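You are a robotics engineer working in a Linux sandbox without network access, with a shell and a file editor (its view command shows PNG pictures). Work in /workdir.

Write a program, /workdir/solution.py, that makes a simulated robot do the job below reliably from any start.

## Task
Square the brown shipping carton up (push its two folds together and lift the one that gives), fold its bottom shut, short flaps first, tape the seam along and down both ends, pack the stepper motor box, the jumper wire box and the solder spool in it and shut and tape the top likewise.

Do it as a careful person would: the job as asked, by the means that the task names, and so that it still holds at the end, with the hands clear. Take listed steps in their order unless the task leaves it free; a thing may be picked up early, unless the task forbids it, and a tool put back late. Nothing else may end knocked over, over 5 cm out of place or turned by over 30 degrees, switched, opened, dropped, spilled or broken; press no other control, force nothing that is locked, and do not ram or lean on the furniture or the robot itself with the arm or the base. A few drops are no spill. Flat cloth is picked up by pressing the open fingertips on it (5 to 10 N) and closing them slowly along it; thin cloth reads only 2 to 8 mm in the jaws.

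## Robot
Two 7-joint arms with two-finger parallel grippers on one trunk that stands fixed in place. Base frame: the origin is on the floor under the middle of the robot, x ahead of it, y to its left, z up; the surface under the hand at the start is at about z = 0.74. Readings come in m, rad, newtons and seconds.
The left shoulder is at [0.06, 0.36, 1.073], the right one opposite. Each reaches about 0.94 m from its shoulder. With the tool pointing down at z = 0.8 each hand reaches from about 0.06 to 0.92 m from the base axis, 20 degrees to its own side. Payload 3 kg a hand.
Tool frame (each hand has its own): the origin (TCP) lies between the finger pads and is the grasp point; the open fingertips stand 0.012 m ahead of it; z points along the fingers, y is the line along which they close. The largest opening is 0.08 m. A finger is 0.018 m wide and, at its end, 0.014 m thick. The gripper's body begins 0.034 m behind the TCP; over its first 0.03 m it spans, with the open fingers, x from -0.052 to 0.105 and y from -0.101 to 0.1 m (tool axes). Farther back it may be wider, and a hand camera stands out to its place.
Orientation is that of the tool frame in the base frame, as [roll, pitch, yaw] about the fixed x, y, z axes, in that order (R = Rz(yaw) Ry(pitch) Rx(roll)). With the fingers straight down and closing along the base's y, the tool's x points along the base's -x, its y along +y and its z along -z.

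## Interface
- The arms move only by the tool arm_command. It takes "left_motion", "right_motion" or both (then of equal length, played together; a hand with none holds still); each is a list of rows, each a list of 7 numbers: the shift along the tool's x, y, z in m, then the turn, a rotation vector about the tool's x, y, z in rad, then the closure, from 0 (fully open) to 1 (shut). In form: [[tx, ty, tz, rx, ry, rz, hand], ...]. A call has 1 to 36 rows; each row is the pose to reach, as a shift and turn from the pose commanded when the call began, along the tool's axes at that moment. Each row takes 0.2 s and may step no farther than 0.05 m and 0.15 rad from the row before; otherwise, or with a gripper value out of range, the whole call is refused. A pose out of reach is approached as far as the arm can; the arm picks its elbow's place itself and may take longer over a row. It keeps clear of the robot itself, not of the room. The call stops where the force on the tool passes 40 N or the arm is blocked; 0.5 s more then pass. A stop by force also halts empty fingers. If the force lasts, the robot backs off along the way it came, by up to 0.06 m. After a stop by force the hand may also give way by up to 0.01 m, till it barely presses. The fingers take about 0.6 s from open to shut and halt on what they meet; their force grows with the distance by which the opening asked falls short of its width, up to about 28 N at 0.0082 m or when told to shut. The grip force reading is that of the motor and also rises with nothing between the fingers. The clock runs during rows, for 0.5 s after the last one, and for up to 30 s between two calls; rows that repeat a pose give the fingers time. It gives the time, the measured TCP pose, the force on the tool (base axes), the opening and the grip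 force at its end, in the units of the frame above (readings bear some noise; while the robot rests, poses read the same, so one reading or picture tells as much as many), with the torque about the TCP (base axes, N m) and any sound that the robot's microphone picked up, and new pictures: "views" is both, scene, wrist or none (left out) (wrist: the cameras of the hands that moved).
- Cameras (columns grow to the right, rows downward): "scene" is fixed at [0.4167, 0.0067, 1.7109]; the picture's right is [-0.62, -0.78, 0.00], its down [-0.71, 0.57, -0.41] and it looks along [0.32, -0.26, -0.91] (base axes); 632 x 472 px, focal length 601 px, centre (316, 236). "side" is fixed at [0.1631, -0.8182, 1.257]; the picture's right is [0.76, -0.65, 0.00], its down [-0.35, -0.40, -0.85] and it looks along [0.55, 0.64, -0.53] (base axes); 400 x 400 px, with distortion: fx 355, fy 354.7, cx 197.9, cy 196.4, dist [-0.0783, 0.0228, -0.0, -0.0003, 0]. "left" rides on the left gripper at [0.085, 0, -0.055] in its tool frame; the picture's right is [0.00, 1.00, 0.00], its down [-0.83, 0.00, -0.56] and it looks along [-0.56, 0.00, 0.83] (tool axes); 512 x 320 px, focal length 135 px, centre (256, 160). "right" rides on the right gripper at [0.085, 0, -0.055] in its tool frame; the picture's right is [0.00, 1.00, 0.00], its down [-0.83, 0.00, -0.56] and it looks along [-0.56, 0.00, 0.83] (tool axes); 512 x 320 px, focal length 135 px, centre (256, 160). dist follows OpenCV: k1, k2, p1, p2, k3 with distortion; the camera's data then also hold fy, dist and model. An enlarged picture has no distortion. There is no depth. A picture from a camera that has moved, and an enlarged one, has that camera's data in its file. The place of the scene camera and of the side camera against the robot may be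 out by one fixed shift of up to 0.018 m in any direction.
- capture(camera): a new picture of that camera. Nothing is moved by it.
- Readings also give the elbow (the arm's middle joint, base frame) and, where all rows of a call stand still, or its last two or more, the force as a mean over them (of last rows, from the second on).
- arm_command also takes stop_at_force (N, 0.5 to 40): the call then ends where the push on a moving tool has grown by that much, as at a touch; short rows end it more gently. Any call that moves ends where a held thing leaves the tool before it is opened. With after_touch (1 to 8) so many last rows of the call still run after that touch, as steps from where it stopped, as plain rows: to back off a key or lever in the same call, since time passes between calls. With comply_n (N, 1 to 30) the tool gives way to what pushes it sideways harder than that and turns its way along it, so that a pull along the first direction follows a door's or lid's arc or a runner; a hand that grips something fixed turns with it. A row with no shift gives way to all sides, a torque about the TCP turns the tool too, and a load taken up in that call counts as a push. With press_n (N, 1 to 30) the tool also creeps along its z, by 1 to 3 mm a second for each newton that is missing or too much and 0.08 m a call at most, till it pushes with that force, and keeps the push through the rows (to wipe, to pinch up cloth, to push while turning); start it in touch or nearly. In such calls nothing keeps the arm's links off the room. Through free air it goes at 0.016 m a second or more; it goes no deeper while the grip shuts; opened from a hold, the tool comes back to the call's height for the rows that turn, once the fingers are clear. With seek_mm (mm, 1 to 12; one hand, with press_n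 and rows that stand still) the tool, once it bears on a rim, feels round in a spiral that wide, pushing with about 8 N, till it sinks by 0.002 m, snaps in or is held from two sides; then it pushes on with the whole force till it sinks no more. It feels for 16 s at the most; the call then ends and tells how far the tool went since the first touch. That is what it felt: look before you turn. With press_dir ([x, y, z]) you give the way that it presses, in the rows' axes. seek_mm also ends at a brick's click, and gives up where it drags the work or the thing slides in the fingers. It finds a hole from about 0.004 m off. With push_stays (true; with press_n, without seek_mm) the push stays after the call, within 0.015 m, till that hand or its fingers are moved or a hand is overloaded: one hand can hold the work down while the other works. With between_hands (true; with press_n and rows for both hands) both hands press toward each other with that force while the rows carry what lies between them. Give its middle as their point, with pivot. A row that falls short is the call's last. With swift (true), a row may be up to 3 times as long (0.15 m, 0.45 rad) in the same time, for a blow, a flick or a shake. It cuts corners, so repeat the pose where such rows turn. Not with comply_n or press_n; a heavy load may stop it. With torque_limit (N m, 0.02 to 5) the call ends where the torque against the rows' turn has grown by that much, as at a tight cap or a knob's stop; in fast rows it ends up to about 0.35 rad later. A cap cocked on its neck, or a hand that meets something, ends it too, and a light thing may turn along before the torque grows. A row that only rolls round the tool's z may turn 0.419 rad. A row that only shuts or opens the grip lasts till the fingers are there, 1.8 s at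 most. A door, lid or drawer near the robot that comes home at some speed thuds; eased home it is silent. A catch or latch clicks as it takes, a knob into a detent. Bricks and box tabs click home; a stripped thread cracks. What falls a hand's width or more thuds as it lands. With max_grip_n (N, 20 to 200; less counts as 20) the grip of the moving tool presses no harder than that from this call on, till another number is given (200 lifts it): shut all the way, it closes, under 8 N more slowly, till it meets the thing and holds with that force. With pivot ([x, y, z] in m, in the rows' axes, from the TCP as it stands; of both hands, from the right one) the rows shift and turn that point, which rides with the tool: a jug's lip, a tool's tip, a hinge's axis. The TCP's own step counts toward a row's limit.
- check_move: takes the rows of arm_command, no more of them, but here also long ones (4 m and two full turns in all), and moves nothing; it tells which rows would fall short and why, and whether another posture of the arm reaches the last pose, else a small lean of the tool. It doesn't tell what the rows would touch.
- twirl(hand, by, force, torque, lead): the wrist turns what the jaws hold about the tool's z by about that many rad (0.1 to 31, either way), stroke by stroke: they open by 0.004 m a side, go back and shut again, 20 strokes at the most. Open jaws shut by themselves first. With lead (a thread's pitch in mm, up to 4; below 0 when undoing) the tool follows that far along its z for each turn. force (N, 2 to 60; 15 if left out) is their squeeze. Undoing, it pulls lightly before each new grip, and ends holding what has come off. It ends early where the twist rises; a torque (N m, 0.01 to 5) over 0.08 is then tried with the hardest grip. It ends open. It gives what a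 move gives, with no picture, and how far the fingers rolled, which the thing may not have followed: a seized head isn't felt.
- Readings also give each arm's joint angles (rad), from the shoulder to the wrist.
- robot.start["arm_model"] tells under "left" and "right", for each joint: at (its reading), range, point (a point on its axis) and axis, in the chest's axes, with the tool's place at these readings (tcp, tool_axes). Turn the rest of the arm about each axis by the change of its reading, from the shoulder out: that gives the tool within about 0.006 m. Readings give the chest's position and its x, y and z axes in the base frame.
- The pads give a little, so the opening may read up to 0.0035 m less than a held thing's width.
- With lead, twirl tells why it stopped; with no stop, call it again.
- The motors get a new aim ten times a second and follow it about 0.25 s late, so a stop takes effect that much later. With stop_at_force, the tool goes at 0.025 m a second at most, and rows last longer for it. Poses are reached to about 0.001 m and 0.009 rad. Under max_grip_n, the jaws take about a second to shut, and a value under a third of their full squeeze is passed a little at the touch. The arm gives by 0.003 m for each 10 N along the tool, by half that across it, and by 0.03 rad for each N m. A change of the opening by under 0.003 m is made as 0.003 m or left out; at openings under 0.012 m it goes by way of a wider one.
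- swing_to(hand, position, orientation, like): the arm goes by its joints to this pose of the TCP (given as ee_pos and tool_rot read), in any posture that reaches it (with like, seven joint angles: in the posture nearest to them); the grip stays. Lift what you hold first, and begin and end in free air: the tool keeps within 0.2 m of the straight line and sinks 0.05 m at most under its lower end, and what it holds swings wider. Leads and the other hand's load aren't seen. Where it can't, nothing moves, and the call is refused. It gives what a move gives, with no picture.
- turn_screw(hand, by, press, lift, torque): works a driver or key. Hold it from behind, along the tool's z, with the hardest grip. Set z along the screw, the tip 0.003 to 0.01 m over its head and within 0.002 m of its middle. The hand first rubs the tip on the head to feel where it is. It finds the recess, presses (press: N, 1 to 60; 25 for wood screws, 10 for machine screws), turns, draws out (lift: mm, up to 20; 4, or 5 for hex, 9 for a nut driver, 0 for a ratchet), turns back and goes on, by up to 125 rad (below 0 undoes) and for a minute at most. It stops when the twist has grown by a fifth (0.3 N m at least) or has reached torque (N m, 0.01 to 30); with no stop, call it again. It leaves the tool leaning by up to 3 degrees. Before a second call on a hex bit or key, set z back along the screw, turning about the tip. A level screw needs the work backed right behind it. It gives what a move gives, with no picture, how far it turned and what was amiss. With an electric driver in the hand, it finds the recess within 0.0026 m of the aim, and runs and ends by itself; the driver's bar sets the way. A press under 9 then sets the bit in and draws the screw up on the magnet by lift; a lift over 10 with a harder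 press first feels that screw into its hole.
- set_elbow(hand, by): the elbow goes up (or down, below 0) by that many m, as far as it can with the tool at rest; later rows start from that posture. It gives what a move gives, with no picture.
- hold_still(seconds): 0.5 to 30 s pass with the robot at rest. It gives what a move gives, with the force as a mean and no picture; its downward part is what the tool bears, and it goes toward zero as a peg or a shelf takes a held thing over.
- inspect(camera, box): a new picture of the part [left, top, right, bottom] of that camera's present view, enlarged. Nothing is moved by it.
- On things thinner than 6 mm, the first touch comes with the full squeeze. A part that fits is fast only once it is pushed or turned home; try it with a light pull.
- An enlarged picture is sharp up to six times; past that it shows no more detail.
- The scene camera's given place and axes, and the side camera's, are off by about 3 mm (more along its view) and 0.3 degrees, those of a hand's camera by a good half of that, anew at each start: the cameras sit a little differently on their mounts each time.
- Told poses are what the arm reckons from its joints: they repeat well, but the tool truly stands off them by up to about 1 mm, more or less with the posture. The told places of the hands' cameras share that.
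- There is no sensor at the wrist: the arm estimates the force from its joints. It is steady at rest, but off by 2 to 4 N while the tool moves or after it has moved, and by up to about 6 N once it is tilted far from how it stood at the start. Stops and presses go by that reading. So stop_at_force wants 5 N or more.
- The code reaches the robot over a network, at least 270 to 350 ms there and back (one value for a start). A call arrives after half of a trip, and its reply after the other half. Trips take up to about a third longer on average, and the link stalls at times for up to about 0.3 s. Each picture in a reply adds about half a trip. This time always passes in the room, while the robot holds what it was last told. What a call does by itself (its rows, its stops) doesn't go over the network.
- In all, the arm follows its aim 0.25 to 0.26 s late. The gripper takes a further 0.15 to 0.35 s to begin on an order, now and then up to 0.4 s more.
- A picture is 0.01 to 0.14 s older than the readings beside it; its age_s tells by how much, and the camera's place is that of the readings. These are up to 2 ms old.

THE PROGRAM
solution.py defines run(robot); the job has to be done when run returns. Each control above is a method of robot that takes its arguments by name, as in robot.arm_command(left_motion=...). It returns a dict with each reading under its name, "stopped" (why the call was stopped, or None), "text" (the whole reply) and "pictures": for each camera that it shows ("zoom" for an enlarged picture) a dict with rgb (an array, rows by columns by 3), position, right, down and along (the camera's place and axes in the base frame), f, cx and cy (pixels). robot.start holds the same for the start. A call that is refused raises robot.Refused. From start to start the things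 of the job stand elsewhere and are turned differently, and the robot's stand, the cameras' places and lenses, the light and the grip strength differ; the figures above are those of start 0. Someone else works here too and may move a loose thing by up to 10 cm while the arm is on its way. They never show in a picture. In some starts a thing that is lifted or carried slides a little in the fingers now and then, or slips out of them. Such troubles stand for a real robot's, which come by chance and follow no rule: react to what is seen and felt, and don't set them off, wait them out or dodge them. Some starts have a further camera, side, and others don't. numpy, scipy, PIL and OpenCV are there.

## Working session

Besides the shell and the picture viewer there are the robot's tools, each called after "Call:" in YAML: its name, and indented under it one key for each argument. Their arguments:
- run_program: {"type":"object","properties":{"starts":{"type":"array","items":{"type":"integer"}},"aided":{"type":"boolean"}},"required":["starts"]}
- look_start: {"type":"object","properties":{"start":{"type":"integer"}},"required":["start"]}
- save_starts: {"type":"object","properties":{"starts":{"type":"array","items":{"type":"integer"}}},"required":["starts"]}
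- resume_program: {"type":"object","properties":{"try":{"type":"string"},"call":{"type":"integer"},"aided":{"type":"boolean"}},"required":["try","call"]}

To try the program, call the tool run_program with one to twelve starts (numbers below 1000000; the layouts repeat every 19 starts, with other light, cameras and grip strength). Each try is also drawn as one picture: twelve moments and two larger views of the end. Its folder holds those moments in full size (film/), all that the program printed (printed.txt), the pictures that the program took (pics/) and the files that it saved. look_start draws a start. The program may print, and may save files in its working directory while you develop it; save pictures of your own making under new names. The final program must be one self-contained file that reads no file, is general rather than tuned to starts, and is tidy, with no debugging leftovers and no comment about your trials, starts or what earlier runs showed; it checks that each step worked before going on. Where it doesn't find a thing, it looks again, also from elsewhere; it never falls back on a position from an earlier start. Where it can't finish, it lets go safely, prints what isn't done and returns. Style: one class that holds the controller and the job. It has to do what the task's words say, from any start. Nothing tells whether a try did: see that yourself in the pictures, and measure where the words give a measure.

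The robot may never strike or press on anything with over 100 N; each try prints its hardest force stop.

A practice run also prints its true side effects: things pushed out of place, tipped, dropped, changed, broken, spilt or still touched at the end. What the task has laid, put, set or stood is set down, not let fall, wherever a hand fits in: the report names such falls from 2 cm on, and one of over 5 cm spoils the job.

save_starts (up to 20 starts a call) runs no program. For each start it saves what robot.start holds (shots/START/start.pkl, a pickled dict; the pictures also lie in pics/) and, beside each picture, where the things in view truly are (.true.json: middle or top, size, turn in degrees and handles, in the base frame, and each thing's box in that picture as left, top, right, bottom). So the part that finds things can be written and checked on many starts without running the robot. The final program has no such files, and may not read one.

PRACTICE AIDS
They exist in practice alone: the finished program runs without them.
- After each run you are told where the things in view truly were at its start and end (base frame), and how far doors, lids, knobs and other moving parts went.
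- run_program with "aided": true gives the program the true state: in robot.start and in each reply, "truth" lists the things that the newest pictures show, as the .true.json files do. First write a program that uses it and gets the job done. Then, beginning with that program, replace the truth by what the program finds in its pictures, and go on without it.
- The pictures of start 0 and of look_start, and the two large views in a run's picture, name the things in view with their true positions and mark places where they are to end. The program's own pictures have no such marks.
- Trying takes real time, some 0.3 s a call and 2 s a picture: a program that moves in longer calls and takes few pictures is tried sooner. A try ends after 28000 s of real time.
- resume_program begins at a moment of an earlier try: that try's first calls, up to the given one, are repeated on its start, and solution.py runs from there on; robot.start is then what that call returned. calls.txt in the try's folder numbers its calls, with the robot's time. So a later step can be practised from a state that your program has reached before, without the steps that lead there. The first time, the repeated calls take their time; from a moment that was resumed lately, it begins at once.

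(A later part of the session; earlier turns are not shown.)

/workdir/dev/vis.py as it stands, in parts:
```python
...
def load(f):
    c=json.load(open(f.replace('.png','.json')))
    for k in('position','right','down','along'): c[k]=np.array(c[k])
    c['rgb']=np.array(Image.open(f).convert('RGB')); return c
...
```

View /workdir/tmp/g.png

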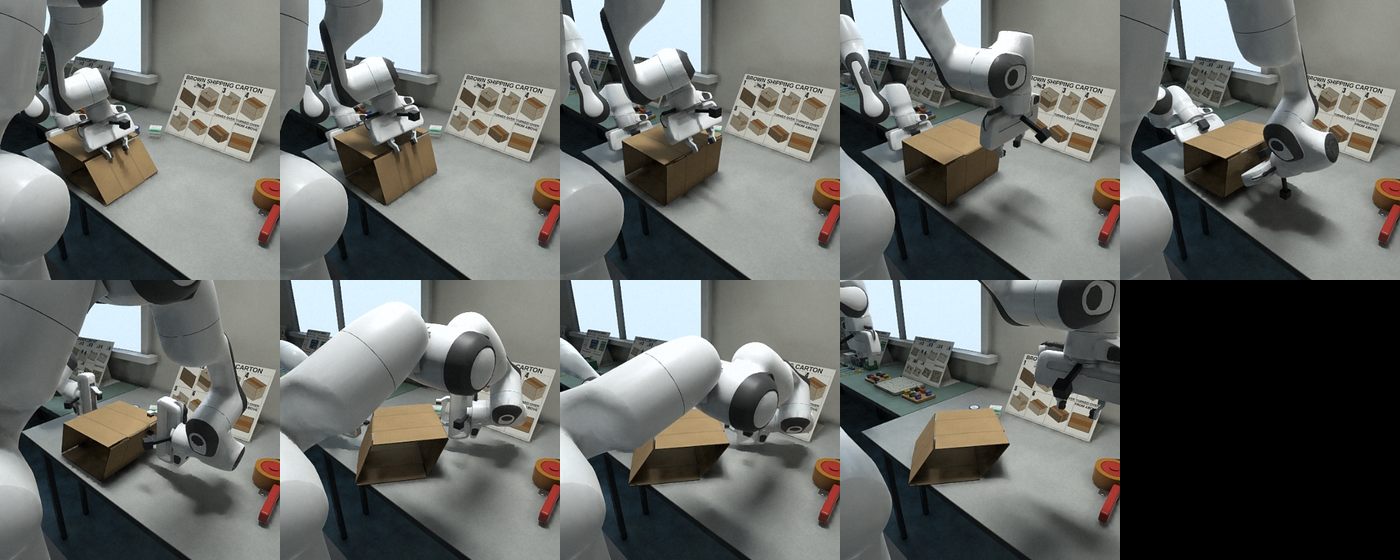

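```bash
cd /workdir; ls; ls dev; cat dev/lib.py
```

```text
__pycache__
dev
pics
runs
shots
solution.py
start0
tmp
e1.py
e2.py
e3.py
kin.py
last.sh
lib.py
mk.sh
vis.py
import numpy as np, json, time
from scipy.spatial.transform import Rotation as Rot
A=np.array
rad=np.radians
def unit(v):
    v=A(v,float); return v/np.linalg.norm(v)
def rot(axis,deg): return Rot.from_rotvec(unit(axis)*rad(deg)).as_matrix()
X,Y,Z=np.eye(3)
DOWN=np.diag([-1.,1,-1])
def down(yaw): return rot(Z,yaw)@DOWN
def frame(z,x):
    z=unit(z); x=unit(A(x,float)-z*np.dot(x,z)); return np.c_[x,np.cross(z,x),z]
LOG=open('log.txt','w')
def log(*a):
    print(*a,file=LOG,flush=True)
np.set_printoptions(precision=4,suppress=True,linewidth=200)
class Bot:
    def __init__(s,robot,grip=None):
        s.r=robot; s.o=robot.start; s.cmd={}; s.g={}; s.T={}; s.n=0
        for h in('left','right'):
            s.sync(h); s.g[h]=1.0 if s.o[h+'_grasp_force']>5 else float(np.clip(1-s.o[h+'_finger_gap']/0.08,0,1))
        s.note(s.o)
    def pose(s,h): return A(s.o[h+'_ee_pos']),Rot.from_euler('xyz',s.o[h+'_tool_rot']).as_matrix()
    def sync(s,h): s.cmd[h]=s.pose(h)
    def note(s,o):
        for t in o.get('truth',[]) or []: s.T[t['name'].replace('brown shipping carton','c')]=dict(t,n=s.n)
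    def call(s,name,**k):
        s.n+=1
        o=getattr(s.r,name)(**k); 
        if o.get('pictures'): s.note(o)
        if 'left_ee_pos' in o: s.o=o
        return o
    def rep(s,tag,hs):
        o=s.o
        extra=[l for l in o['text'].split('\n') if not l.startswith(('time_s','left_','right_','chest','left joints','right joints','stops so far'))]
        for h in (hs if tag or extra else []):
            p,R=s.pose(h); e=p-s.cmd[h][0]; er=np.degrees(Rot.from_matrix(R@s.cmd[h][1].T).magnitude())
            log(f"#{s.n} t{o['time_s']:.0f} {tag} {h[0]} p{p} e{np.round(e*1000,1)} er{er:.1f} F{o[h+'_force']} gap{o[h+'_finger_gap']} g{o[h+'_grasp_force']}"+(f" M{o[h+'_wrist_torque']} q{np.round(o[h+'_joint angles'],2)}" if '+' in tag or tag=='swing' else ''))
        if extra: log('    !!',[e[:110] for e in extra])
    def go(s,left=None,right=None,v=0.2,w=0.7,tag='',**kw):
        """each: list of (p,R,grip) waypoints, None entries keep"""
        P={h:(q if isinstance(q,list) else [q]) for h,q in(('left',left),('right',right)) if q is not None}
        n=max(len(q) for q in P.values()); cur={h:(*s.cmd[h],s.g[h]) for h in P}; rows={h:[] for h in P}
        for i in range(n):
            nxt={};k=1
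            for h in P:
                q=tuple(P[h][min(i,len(P[h])-1)])+(None,None)
                nxt[h]=tuple(c if a is None else a for a,c in zip(q[:3],cur[h]))
                d=np.linalg.norm(A(nxt[h][0])-cur[h][0]); a=Rot.from_matrix(cur[h][1].T@nxt[h][1]).magnitude()
                k=max(k,int(np.ceil(d/min(v*.2,.049)-1e-6)),int(np.ceil(a/min(w*.2,.148)-1e-6)))
            for h in P:
                rv=Rot.from_matrix(cur[h][1].T@nxt[h][1]).as_rotvec()
                for j in range(1,k+1):
                    rows[h].append((A(cur[h][0])+(A(nxt[h][0])-cur[h][0])*j/k,cur[h][1]@Rot.from_rotvec(rv*j/k).as_matrix(),nxt[h][2]))
            cur=nxt
        N=len(next(iter(rows.values())))
        for a in range(0,N,36):
            m={}
            for h in P:
                p0,R0=s.cmd[h]
                m[h+'_motion']=[[*map(float,R0.T@(p-p0)),*map(float,Rot.from_matrix(R0.T@R).as_rotvec()),float(g)] for p,R,g in rows[h][a:a+36]]
            o=s.call('arm_command',**m,**kw)
            for h in P:
                p,R,g=rows[h][a:a+36][-1]; s.cmd[h]=(p,R); s.g[h]=g
            s.rep(tag,P)
            for h in P:
                if o['stopped'] or 'press_n' in kw or 'comply_n' in kw or np.linalg.norm(s.pose(h)[0]-s.cmd[h][0])>0.015: s.sync(h)
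            if o['stopped']: break
        return o
    def by(s,h,d,**k): return s.go(**{h:(s.cmd[h][0]+A(d),)},**k)
    def grip(s,h,g,**k): return s.go(**{h:[(None,None,g)]*2},tag='grip',**k)
    def swing(s,h,p,R,like=None):
        k={} if like is None else {'like':[float(x) for x in like]}
        o=s.call('swing_to',hand=h,position=[float(x) for x in p],orientation=[float(x) for x in Rot.from_matrix(R).as_euler('xyz')],**k)
        s.cmd[h]=(A(p,float),R); s.rep('swing',[h])
        if o['stopped']: s.sync(h)
    def look(s,*cams,tag=''):
        n0=s.n+1
        for c in cams: o=s.call('capture',camera=c)
        log('   LOOK',s.n,tag,' '.join(''.join(w[0] for w in k.split()[1:])+':%.0f'%t['now'] for k,t in sorted(s.T.items()) if 'now' in t and t['n']>=n0),
            *[f"{k}:{t.get('centre',t.get('top'))} y{t.get('yaw')} t{t.get('tilt')}" for k,t in s.T.items() if t['n']>=n0 and (k in('c inside',) or ('tape' in k and 'G' in tag))])
        return o
    def zoom(s,cam,p,size):
        c=s.r.start['pictures'].get(cam) if cam in('scene','side') else None
        if c is None:
            if not hasattr(s,'cams'): s.cams={}
            if cam not in s.cams or cam in('left','right'): s.cams[cam]=s.call('capture',camera=cam)['pictures'][cam]
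            c=s.cams[cam]
        d=A(p)-c['position']; z=d@c['along']; u=c['cx']+c['f']*(d@c['right'])/z; v=c['cy']+c['f']*(d@c['down'])/z; r=c['f']*size/z/2
        H,W=c['rgb'].shape[:2]
        return s.call('inspect',camera=cam,box=[int(max(0,u-r)),int(max(0,v-r)),int(min(W,u+r)),int(min(H,v+r))])
```

```bash
cd /workdir; cat dev/e3.py; cat dev/e2.py; cat dev/mk.sh dev/last.sh; cat dev/vis.py; cat dev/kin.py; ls tries 2>/dev/null || ls -d */
```

```text
def run(robot):
    b=Bot(robot)
    u=Y; w=np.cross(Z,u); B=A([.5,0,.74]); a=B-0.37*u; C=B-0.22*u; z=Z*0.015
    RL,RR=frame(-Z,u),frame(-Z,-u)
    b.cmd['left']=(B+u*0.007+z,RL); b.cmd['right']=(a-u*0.007+z,RR)
    def at(ang,F):
        t=rad(ang); d=F/2400
        tilt=22*np.clip((ang-20)/25,0,1); e=B+u*(0.018-d)+Z*0.003
        back=max(0,0.019-0.068/np.tan(t))+max(0,ang-112)*0.0012
        L=(e+rot(w,tilt)@(-0.009*u+0.012*Z)+u*back,rot(w,tilt)@RL)
        depth=0.005+0.012*np.clip((ang-30)/50,0,1)
        lean=rot(w,35*np.clip((ang-55)/50,0,1))
        c=C+u*(-0.15*np.cos(t)-0.003*np.sin(t)+d)+Z*(0.003+0.153*np.sin(t))
        return L,(c+lean@(-0.009*u+(0.012-depth)*Z),lean@RR)
    def sweep(angs,F=lambda a:0,**k):
        P=[at(x,F(x)) for x in angs]
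        b.go(left=[p[0] for p in P],right=[p[1] for p in P],**k)
    sweep([2],lambda a:28,v=0.02)
    sweep(range(3,12),lambda a:28,v=0.04)
    sweep(range(12,61,2),lambda a:max(2,28*(12/a)**1.6),v=0.05)
    sweep(range(60,115,3),v=0.08)
    sweep(range(114,135,2),v=0.08,tag='134'); b.look('side')
    b.call('hold_still',seconds=3)
    b.go(right=[(at(x,0)[1][0]+Z*0.0006*(134-x),) for x in range(134,113,-3)],v=0.08); b.look('side')
    b.go(right=[(at(x,0)[1][0]+Z*0.0006*(134-x),) for x in range(113,85,-3)],v=0.08); b.look('side')
    b.go(right=(b.cmd['right'][0]-u*0.09+Z*0.02,RR))
    b.look('side',tag='free')
    c=A(b.T['c left wall']['centre'])-u*0.1115
    def hands(c,Q,half,tl,tr):
        out=[]
        for s,t in((1,tl),(-1,tr)):
            R=frame(-s*Y,-Z)@rot(Y,t)
            out.append((c+Q@(s*Y*(half+0.009*abs(np.sin(rad(t))))-R@A([0,0,.012])),Q@R))
        return out
    def both(P,**k): b.go(left=[p[0] for p in P],right=[p[1] for p in P],**k)
    I=np.eye(3)
    both([hands(c+Z*0.02,I,0.16,35,35),hands(c,I,0.125,35,35)],)
    both([hands(c,I,0.11,35,35)],v=0.02,tag='sq'); b.look('side')
    both([hands(c+Z*0.08,I,0.11,35,35)],v=0.08)
    c2=A([.55,-.1,.74+.155])
    both([hands((c+Z*0.08)*(1-s)+c2*s,rot(Y,90*s),0.11,35-35*s,35-35*s) for s in np.linspace(0,1,19)],tag='flip'); b.look('side')
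    both([hands(c2,rot(Z,50*s)@rot(Y,90),0.11,30*s,-15*s) for s in np.linspace(0,1,13)],tag='yaw'); b.look('side')
    Q=rot(Z,50)@rot(Y,90); c2[2]=.74+.126
    both([hands(c2,Q,0.11,30,-15)],v=0.03,)
    both([hands(c2,Q,0.15,30,-15)],v=0.05); b.look('side')
    both([hands(c2+Z*.1,Q,0.18,30,-15)])
    b.go(left=(A([.4,.25,1.05]),down(0)),right=(A([.5,-.5,1.05]),down(0)),)
    b.look('side','scene')
    for k,t in b.T.items():
        if k.startswith('c ') and 'top' not in k: log(k,t.get('centre'),t.get('pivot'),t.get('axis'),t.get('now'),t['n'])
    b.zoom('scene',c2,0.35)
ROLLER=A([.107,-.063,0])
def run(robot):
    b=Bot(robot)
    gp=A([-.075,-.022,0]); RG=DOWN
    def gun(c,T,n):
        G=np.c_[-Z,-T,np.cross(Z,T)]@rot(Z,-n)
        return (A(c)+G@(gp-ROLLER),G@RG)
    hold=b.cmd['left']
    def see(p,s=0.2):
        b.go(left=[(hold[0]+Z*0.03,),(A([.66,-0.09,.80]),frame([-.3,-1,-.9],[0,0,1]),0)])
        b.zoom('left',p,s)
    def back():
        b.go(left=[(hold[0]+Z*0.03,hold[1]),(hold[0]-Z*0.004,)],tag='hold')
    see([.61,-.2,.77]); back()
    b.go(right=gun([.55,-.2,.81],-X,-40),v=0.02,tag='pull+')
    b.go(right=gun([.53,-.2,.81],-X,-40),v=0.02,tag='pull+')
    see([.58,-.2,.78]); back()
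    b.go(right=gun([.56,-.2,.80],-X,-40),v=0.02,tag='slack+')
    see([.58,-.2,.78]); back()
    b.go(right=gun([.50,-.2,.759],-X,-40),v=0.02,tag='down+')
    for n in (0,20,35):
        b.go(right=[gun([.50,-.2,.759],-X,k) for k in np.linspace({0:-40,20:0,35:20}[n],n,6)],w=0.3,tag=f'tilt{n}+')
    see([.56,-.2,.78],0.3)
    b.zoom('scene',[.58,-.2,.78],0.3)
#!/bin/bash
cat /workdir/dev/lib.py "$@" > /workdir/solution.py; python3 -m py_compile /workdir/solution.py
#!/bin/bash
# last.sh [cols scale pattern]  : print log of the last run and build a montage
cd /workdir; rm -f tmp/g.png; d=$(ls -d runs/* | tail -1); echo $d; cut -c1-${W:-220} $d/log.txt; tail -1 $d/calls.txt
[ -n "$1" ] && python3 tmp/mont.py tmp/g.png $1 $2 $(ls $d/pics/*.png | grep -v /000_ | grep -E "$3")
exit 0
import numpy as np, json, cv2
from PIL import Image
def load(f):
    c=json.load(open(f.replace('.png','.json')))
    for k in('position','right','down','along'): c[k]=np.array(c[k])
    c['rgb']=np.array(Image.open(f).convert('RGB')); return c
def proj(c,P):
    d=np.asarray(P)-c['position']; z=d@c['along']; x=d@c['right']/z; y=d@c['down']/z
    if 'dist' in c:
        k1,k2,p1,p2,k3=c['dist']; r=x*x+y*y; k=1+k1*r+k2*r*r+k3*r**3
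        x,y=x*k+2*p1*x*y+p2*(r+2*x*x),y*k+p1*(r+2*y*y)+2*p2*x*y
    return np.stack([c['cx']+c['f']*x,c['cy']+c.get('fy',c['f'])*y],-1)
def back(c,u,v,z):
    d=c['along']+c['right']*(u-c['cx'])/c['f']+c['down']*(v-c['cy'])/c['f']
    return c['position']+d*(z-c['position'][2])/d[2]
def ortho(c,o,ex,ey,w,h,res):
    U,V=np.meshgrid(np.arange(w),np.arange(h))
    P=np.asarray(o)+U[...,None]*res*np.asarray(ex)+V[...,None]*res*np.asarray(ey)
    q=proj(c,P).astype(np.float32)-0.5
    return cv2.remap(c['rgb'],q[...,0],q[...,1],cv2.INTER_LINEAR)
import numpy as np, pickle
from scipy.spatial.transform import Rotation as Rot
M=pickle.load(open('/workdir/shots/0/start.pkl','rb'))['arm_model']
CH=np.array([0,0,1.073])
def rv(a,t):
    K=np.array([[0,-a[2],a[1]],[a[2],0,-a[0]],[-a[1],a[0],0]]); return np.eye(3)+np.sin(t)*K+(1-np.cos(t))*K@K
class Arm:
    def __init__(s,h):
        m=M[h]; s.q0=np.array(m['at']); s.lim=np.array(m['range']); s.P=np.array(m['point'])+CH; s.A=np.array(m['axis']); s.A/=np.linalg.norm(s.A,axis=1)[:,None]
        s.t=np.array(m['tcp'])+CH; s.R=Rot.from_matrix(np.array(m['tool_axes']).T).as_matrix()
    def fk(s,q):
        R=np.eye(3); t=np.zeros(3); P=[];A=[]
        for i in range(7):
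            P.append(R@s.P[i]+t); A.append(R@s.A[i]); r=rv(s.A[i],q[i]-s.q0[i]); t=t+R@(s.P[i]-r@s.P[i]); R=R@r
        return R@s.t+t,R@s.R,np.array(P),np.array(A)
    def ik(s,p,R,q,it=60,k=0.1):
        q=np.array(q,float); mid=s.lim.mean(1); half=(s.lim[:,1]-s.lim[:,0])/2
        for i in range(it):
            t,Rt,P,A=s.fk(q); e=np.r_[p-t,0.3*Rot.from_matrix(R@Rt.T).as_rotvec()]
            J=np.r_[np.cross(A,t-P).T,0.3*A.T]; Ji=J.T@np.linalg.inv(J@J.T+1e-4*np.eye(6))
            d=Ji@e
            if i<it-6: d+=(np.eye(7)-Ji@J)@(-k*((q-mid)/half)**5*3)
            q=np.clip(q+d*min(1,0.4/max(1e-9,abs(d).max())),s.lim[:,0],s.lim[:,1])
        return q,np.linalg.norm(e),min((q-s.lim[:,0]).min(),(s.lim[:,1]-q).min())
__pycache__/
dev/
pics/
runs/
shots/
start0/
tmp/
```

```bash
cd /workdir; ls runs; cat runs/012_start2/calls.txt; ls runs/012_start2 runs/012_start2/pics runs/012_start2/film; cat runs/012_start2/log.txt | cut -c1-200; python3 -c "
import json
for t in json.load(open('shots/2/pics/000_scene.true.json')) if isinstance(json.load(open('shots/2/pics/000_scene.true.json')),list) else json.load(open('shots/2/pics/000_scene.true.json')).items(): print(str(t)[:420])
"; nproc
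```

```text
002_start0
003_start2
004_start2
005_start2
006_start2
007_start2
008_start2
009_start2
010_start2
011_start2
012_start2
1 3.2 s arm_command
2 5.6 s arm_command
3 8.0 s arm_command
4 9.4 s arm_command
5 12.1 s arm_command
6 18.0 s arm_command
7 22.6 s arm_command
8 25.7 s arm_command
9 26.1 s capture
10 30.1 s hold_still
11 32.3 s arm_command
12 32.6 s capture
13 35.6 s arm_command
14 35.9 s capture
15 37.9 s arm_command
16 38.2 s capture
17 41.0 s arm_command
18 42.6 s arm_command
19 42.9 s capture
20 44.9 s arm_command
21 49.5 s arm_command
22 49.9 s capture
23 53.5 s arm_command
24 53.8 s capture
25 55.7 s arm_command
26 57.4 s arm_command
27 57.7 s capture
28 59.3 s arm_command
29 65.1 s arm_command
30 65.4 s capture
31 65.9 s capture
32 66.3 s capture
33 66.8 s inspect
runs/012_start2:
calls.txt
film
film.png
log.txt
pics
printed.txt
solution.py

runs/012_start2/film:
00_0s.png
01_6s.png
02_12s.png
03_26s.png
04_32s.png
05_38s.png
06_43s.png
07_50s.png
08_56s.png
09_66s.png
10_66s.png
11_67s.png

runs/012_start2/pics:
013_side.json
013_side.png
017_side.json
017_side.png
019_side.json
019_side.png
022_side.json
022_side.png
025_side.json
025_side.png
030_side.json
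030_side.png
032_side.json
032_side.png
036_side.json
036_side.png
040_side.json
040_side.png
041_scene.json
041_scene.png
042_scene.json
042_scene.png
043_zoom.json
043_zoom.png
#5 t26 134 l p[0.4998 0.1248 0.7574] e[-0.2 -0.4 -0.1] er0.2 F[-1.3, 0.1, -2.3] gap0.056 g0.0
#5 t26 134 r p[ 0.4997 -0.1285  0.8553] e[-0.3 -0.3  1.2] er0.3 F[3.1, -2.3, 2.8] gap0.056 g0.0
   LOOK 6  bbf:0 btf:0 bw:48 fbf:0 ftf:0 lbf:0 ltf:0 lw:132 rbf:0 rtf:-0 rw:132 c inside:[0.456, -0.097, 0.821] y-90.0 tNone
   LOOK 9  bbf:0 btf:0 bw:73 fbf:0 ftf:0 lbf:0 ltf:0 lw:107 rbf:0 rtf:-0 rw:107 c inside:[0.456, -0.09, 0.818] y-90.0 tNone
   LOOK 11  bbf:0 btf:0 bw:96 fbf:0 ftf:0 lbf:0 ltf:0 lw:84 rbf:0 rtf:-0 rw:84 c inside:[0.456, -0.09, 0.818] y-90.0 tNone
   LOOK 13 free bbf:0 btf:0 bw:96 fbf:0 ftf:0 lbf:0 ltf:0 lw:84 rbf:0 rtf:-0 rw:84 c inside:[0.456, -0.09, 0.818] y-90.0 tNone
#15 t43 sq l p[0.5005 0.0273 0.825 ] e[ 0.5 -0.2  0.1] er0.1 F[-1.8, 1.7, -0.2] gap0.056 g0.0
#15 t43 sq r p[ 0.5003 -0.224   0.8249] e[ 0.3 -1.5  0. ] er0.3 F[1.1, -2.8, -0.4] gap0.056 g0.0
   LOOK 16  bbf:0 btf:0 bw:109 fbf:0 ftf:0 lbf:0 ltf:0 lw:71 rbf:0 rtf:-0 rw:71 c inside:[0.456, -0.074, 0.831] y-90.0 tNone
#18 t50 flip l p[0.5516 0.0253 0.8982] e[1.6 3.3 3.2] er0.4 F[-1.3, 9.0, 9.7] gap0.0541 g0.0
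#18 t50 flip r p[ 0.5506 -0.2292  0.8951] e[ 0.6 -7.2  0.1] er0.7 F[-1.5, -13.7, 0.9] gap0.0557 g0.0
   LOOK 19  bbf:0 btf:0 bw:109 fbf:0 ftf:1 lbf:0 ltf:2 lw:71 rbf:-0 rtf:1 rw:71 c inside:[0.459, -0.062, 0.819] y-89.0 tNone
#20 t54 yaw l p[ 0.4567 -0.013   0.8953] e[-1.5  2.1  0.3] er0.7 F[-9.0, 8.3, 1.3] gap0.0554 g0.0
#20 t54 yaw r p[ 0.6459 -0.1875  0.8952] e[ 3.  -5.5  0.2] er0.7 F[10.1, -8.2, -0.1] gap0.056 g0.3
   LOOK 21  bbf:0 btf:0 bw:115 fbf:0 ftf:0 lbf:0 ltf:5 lw:65 rbf:-0 rtf:1 rw:65 c inside:[0.451, -0.139, 0.821] y-39.0 tNone
   LOOK 24  bbf:0 btf:0 bw:126 fbf:0 ftf:-0 lbf:0 ltf:2 lw:54 rbf:-0 rw:54 c inside:[0.436, -0.127, 0.819] y-39.0 tNone
   LOOK 28  bbf:0 btf:0 bw:126 ftf:-0 lbf:0 ltf:2 lw:54 rbf:-0 rw:54 c inside:[0.436, -0.127, 0.819] y-39.0 tNone
c inside None None None None 28
c left wall [0.411, -0.049, 0.806] [0.446, -0.078, 0.866] [-0.63, -0.78, 0.0] 54.5 28
c right wall [0.584, -0.19, 0.804] [0.549, -0.162, 0.744] [-0.63, -0.78, 0.0] 54.5 28
c back wall [0.532, -0.147, 0.868] [0.617, -0.217, 0.866] [-0.63, -0.78, 0.0] 125.5 28
c left bottom flap [0.358, -0.115, 0.806] [0.382, -0.085, 0.806] [0.45, -0.37, 0.81] 0.0 28
c right bottom flap [0.531, -0.256, 0.804] [0.555, -0.226, 0.804] [-0.45, 0.37, -0.81] -0.0 28
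c back bottom flap [0.475, -0.216, 0.868] [0.5, -0.186, 0.868] [0.78, -0.63, 0.0] 0.0 28
c front bottom flap [0.408, -0.161, 0.742] [0.432, -0.131, 0.742] [-0.78, 0.63, 0.0] 0.3 24
('time_s', 0.0)
('things', [{'name': 'brown shipping carton', 'centre': [0.562, -0.084, 0.742], 'size': [0.22, 0.101, 0.004], 'yaw': -93.0, 'tilt': 0, 'foot_top_z': [0.74, 0.743]}, {'name': 'stepper motor box', 'centre': [0.848, -0.01, 0.764], 'size': [0.056, 0.05, 0.048], 'yaw': 120.0, 'tilt': 0, 'foot_top_z': [0.74, 0.788], 'box': [221, 152, 251, 184]}, {'name': 'brown shipping carton inside', 'top': [0.518, -0.081, 0.818], 'size'
2
```

View /workdir/start0/pics/000_scene.png

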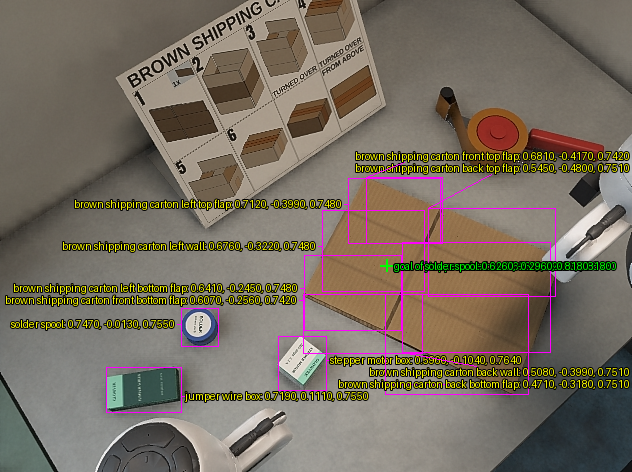

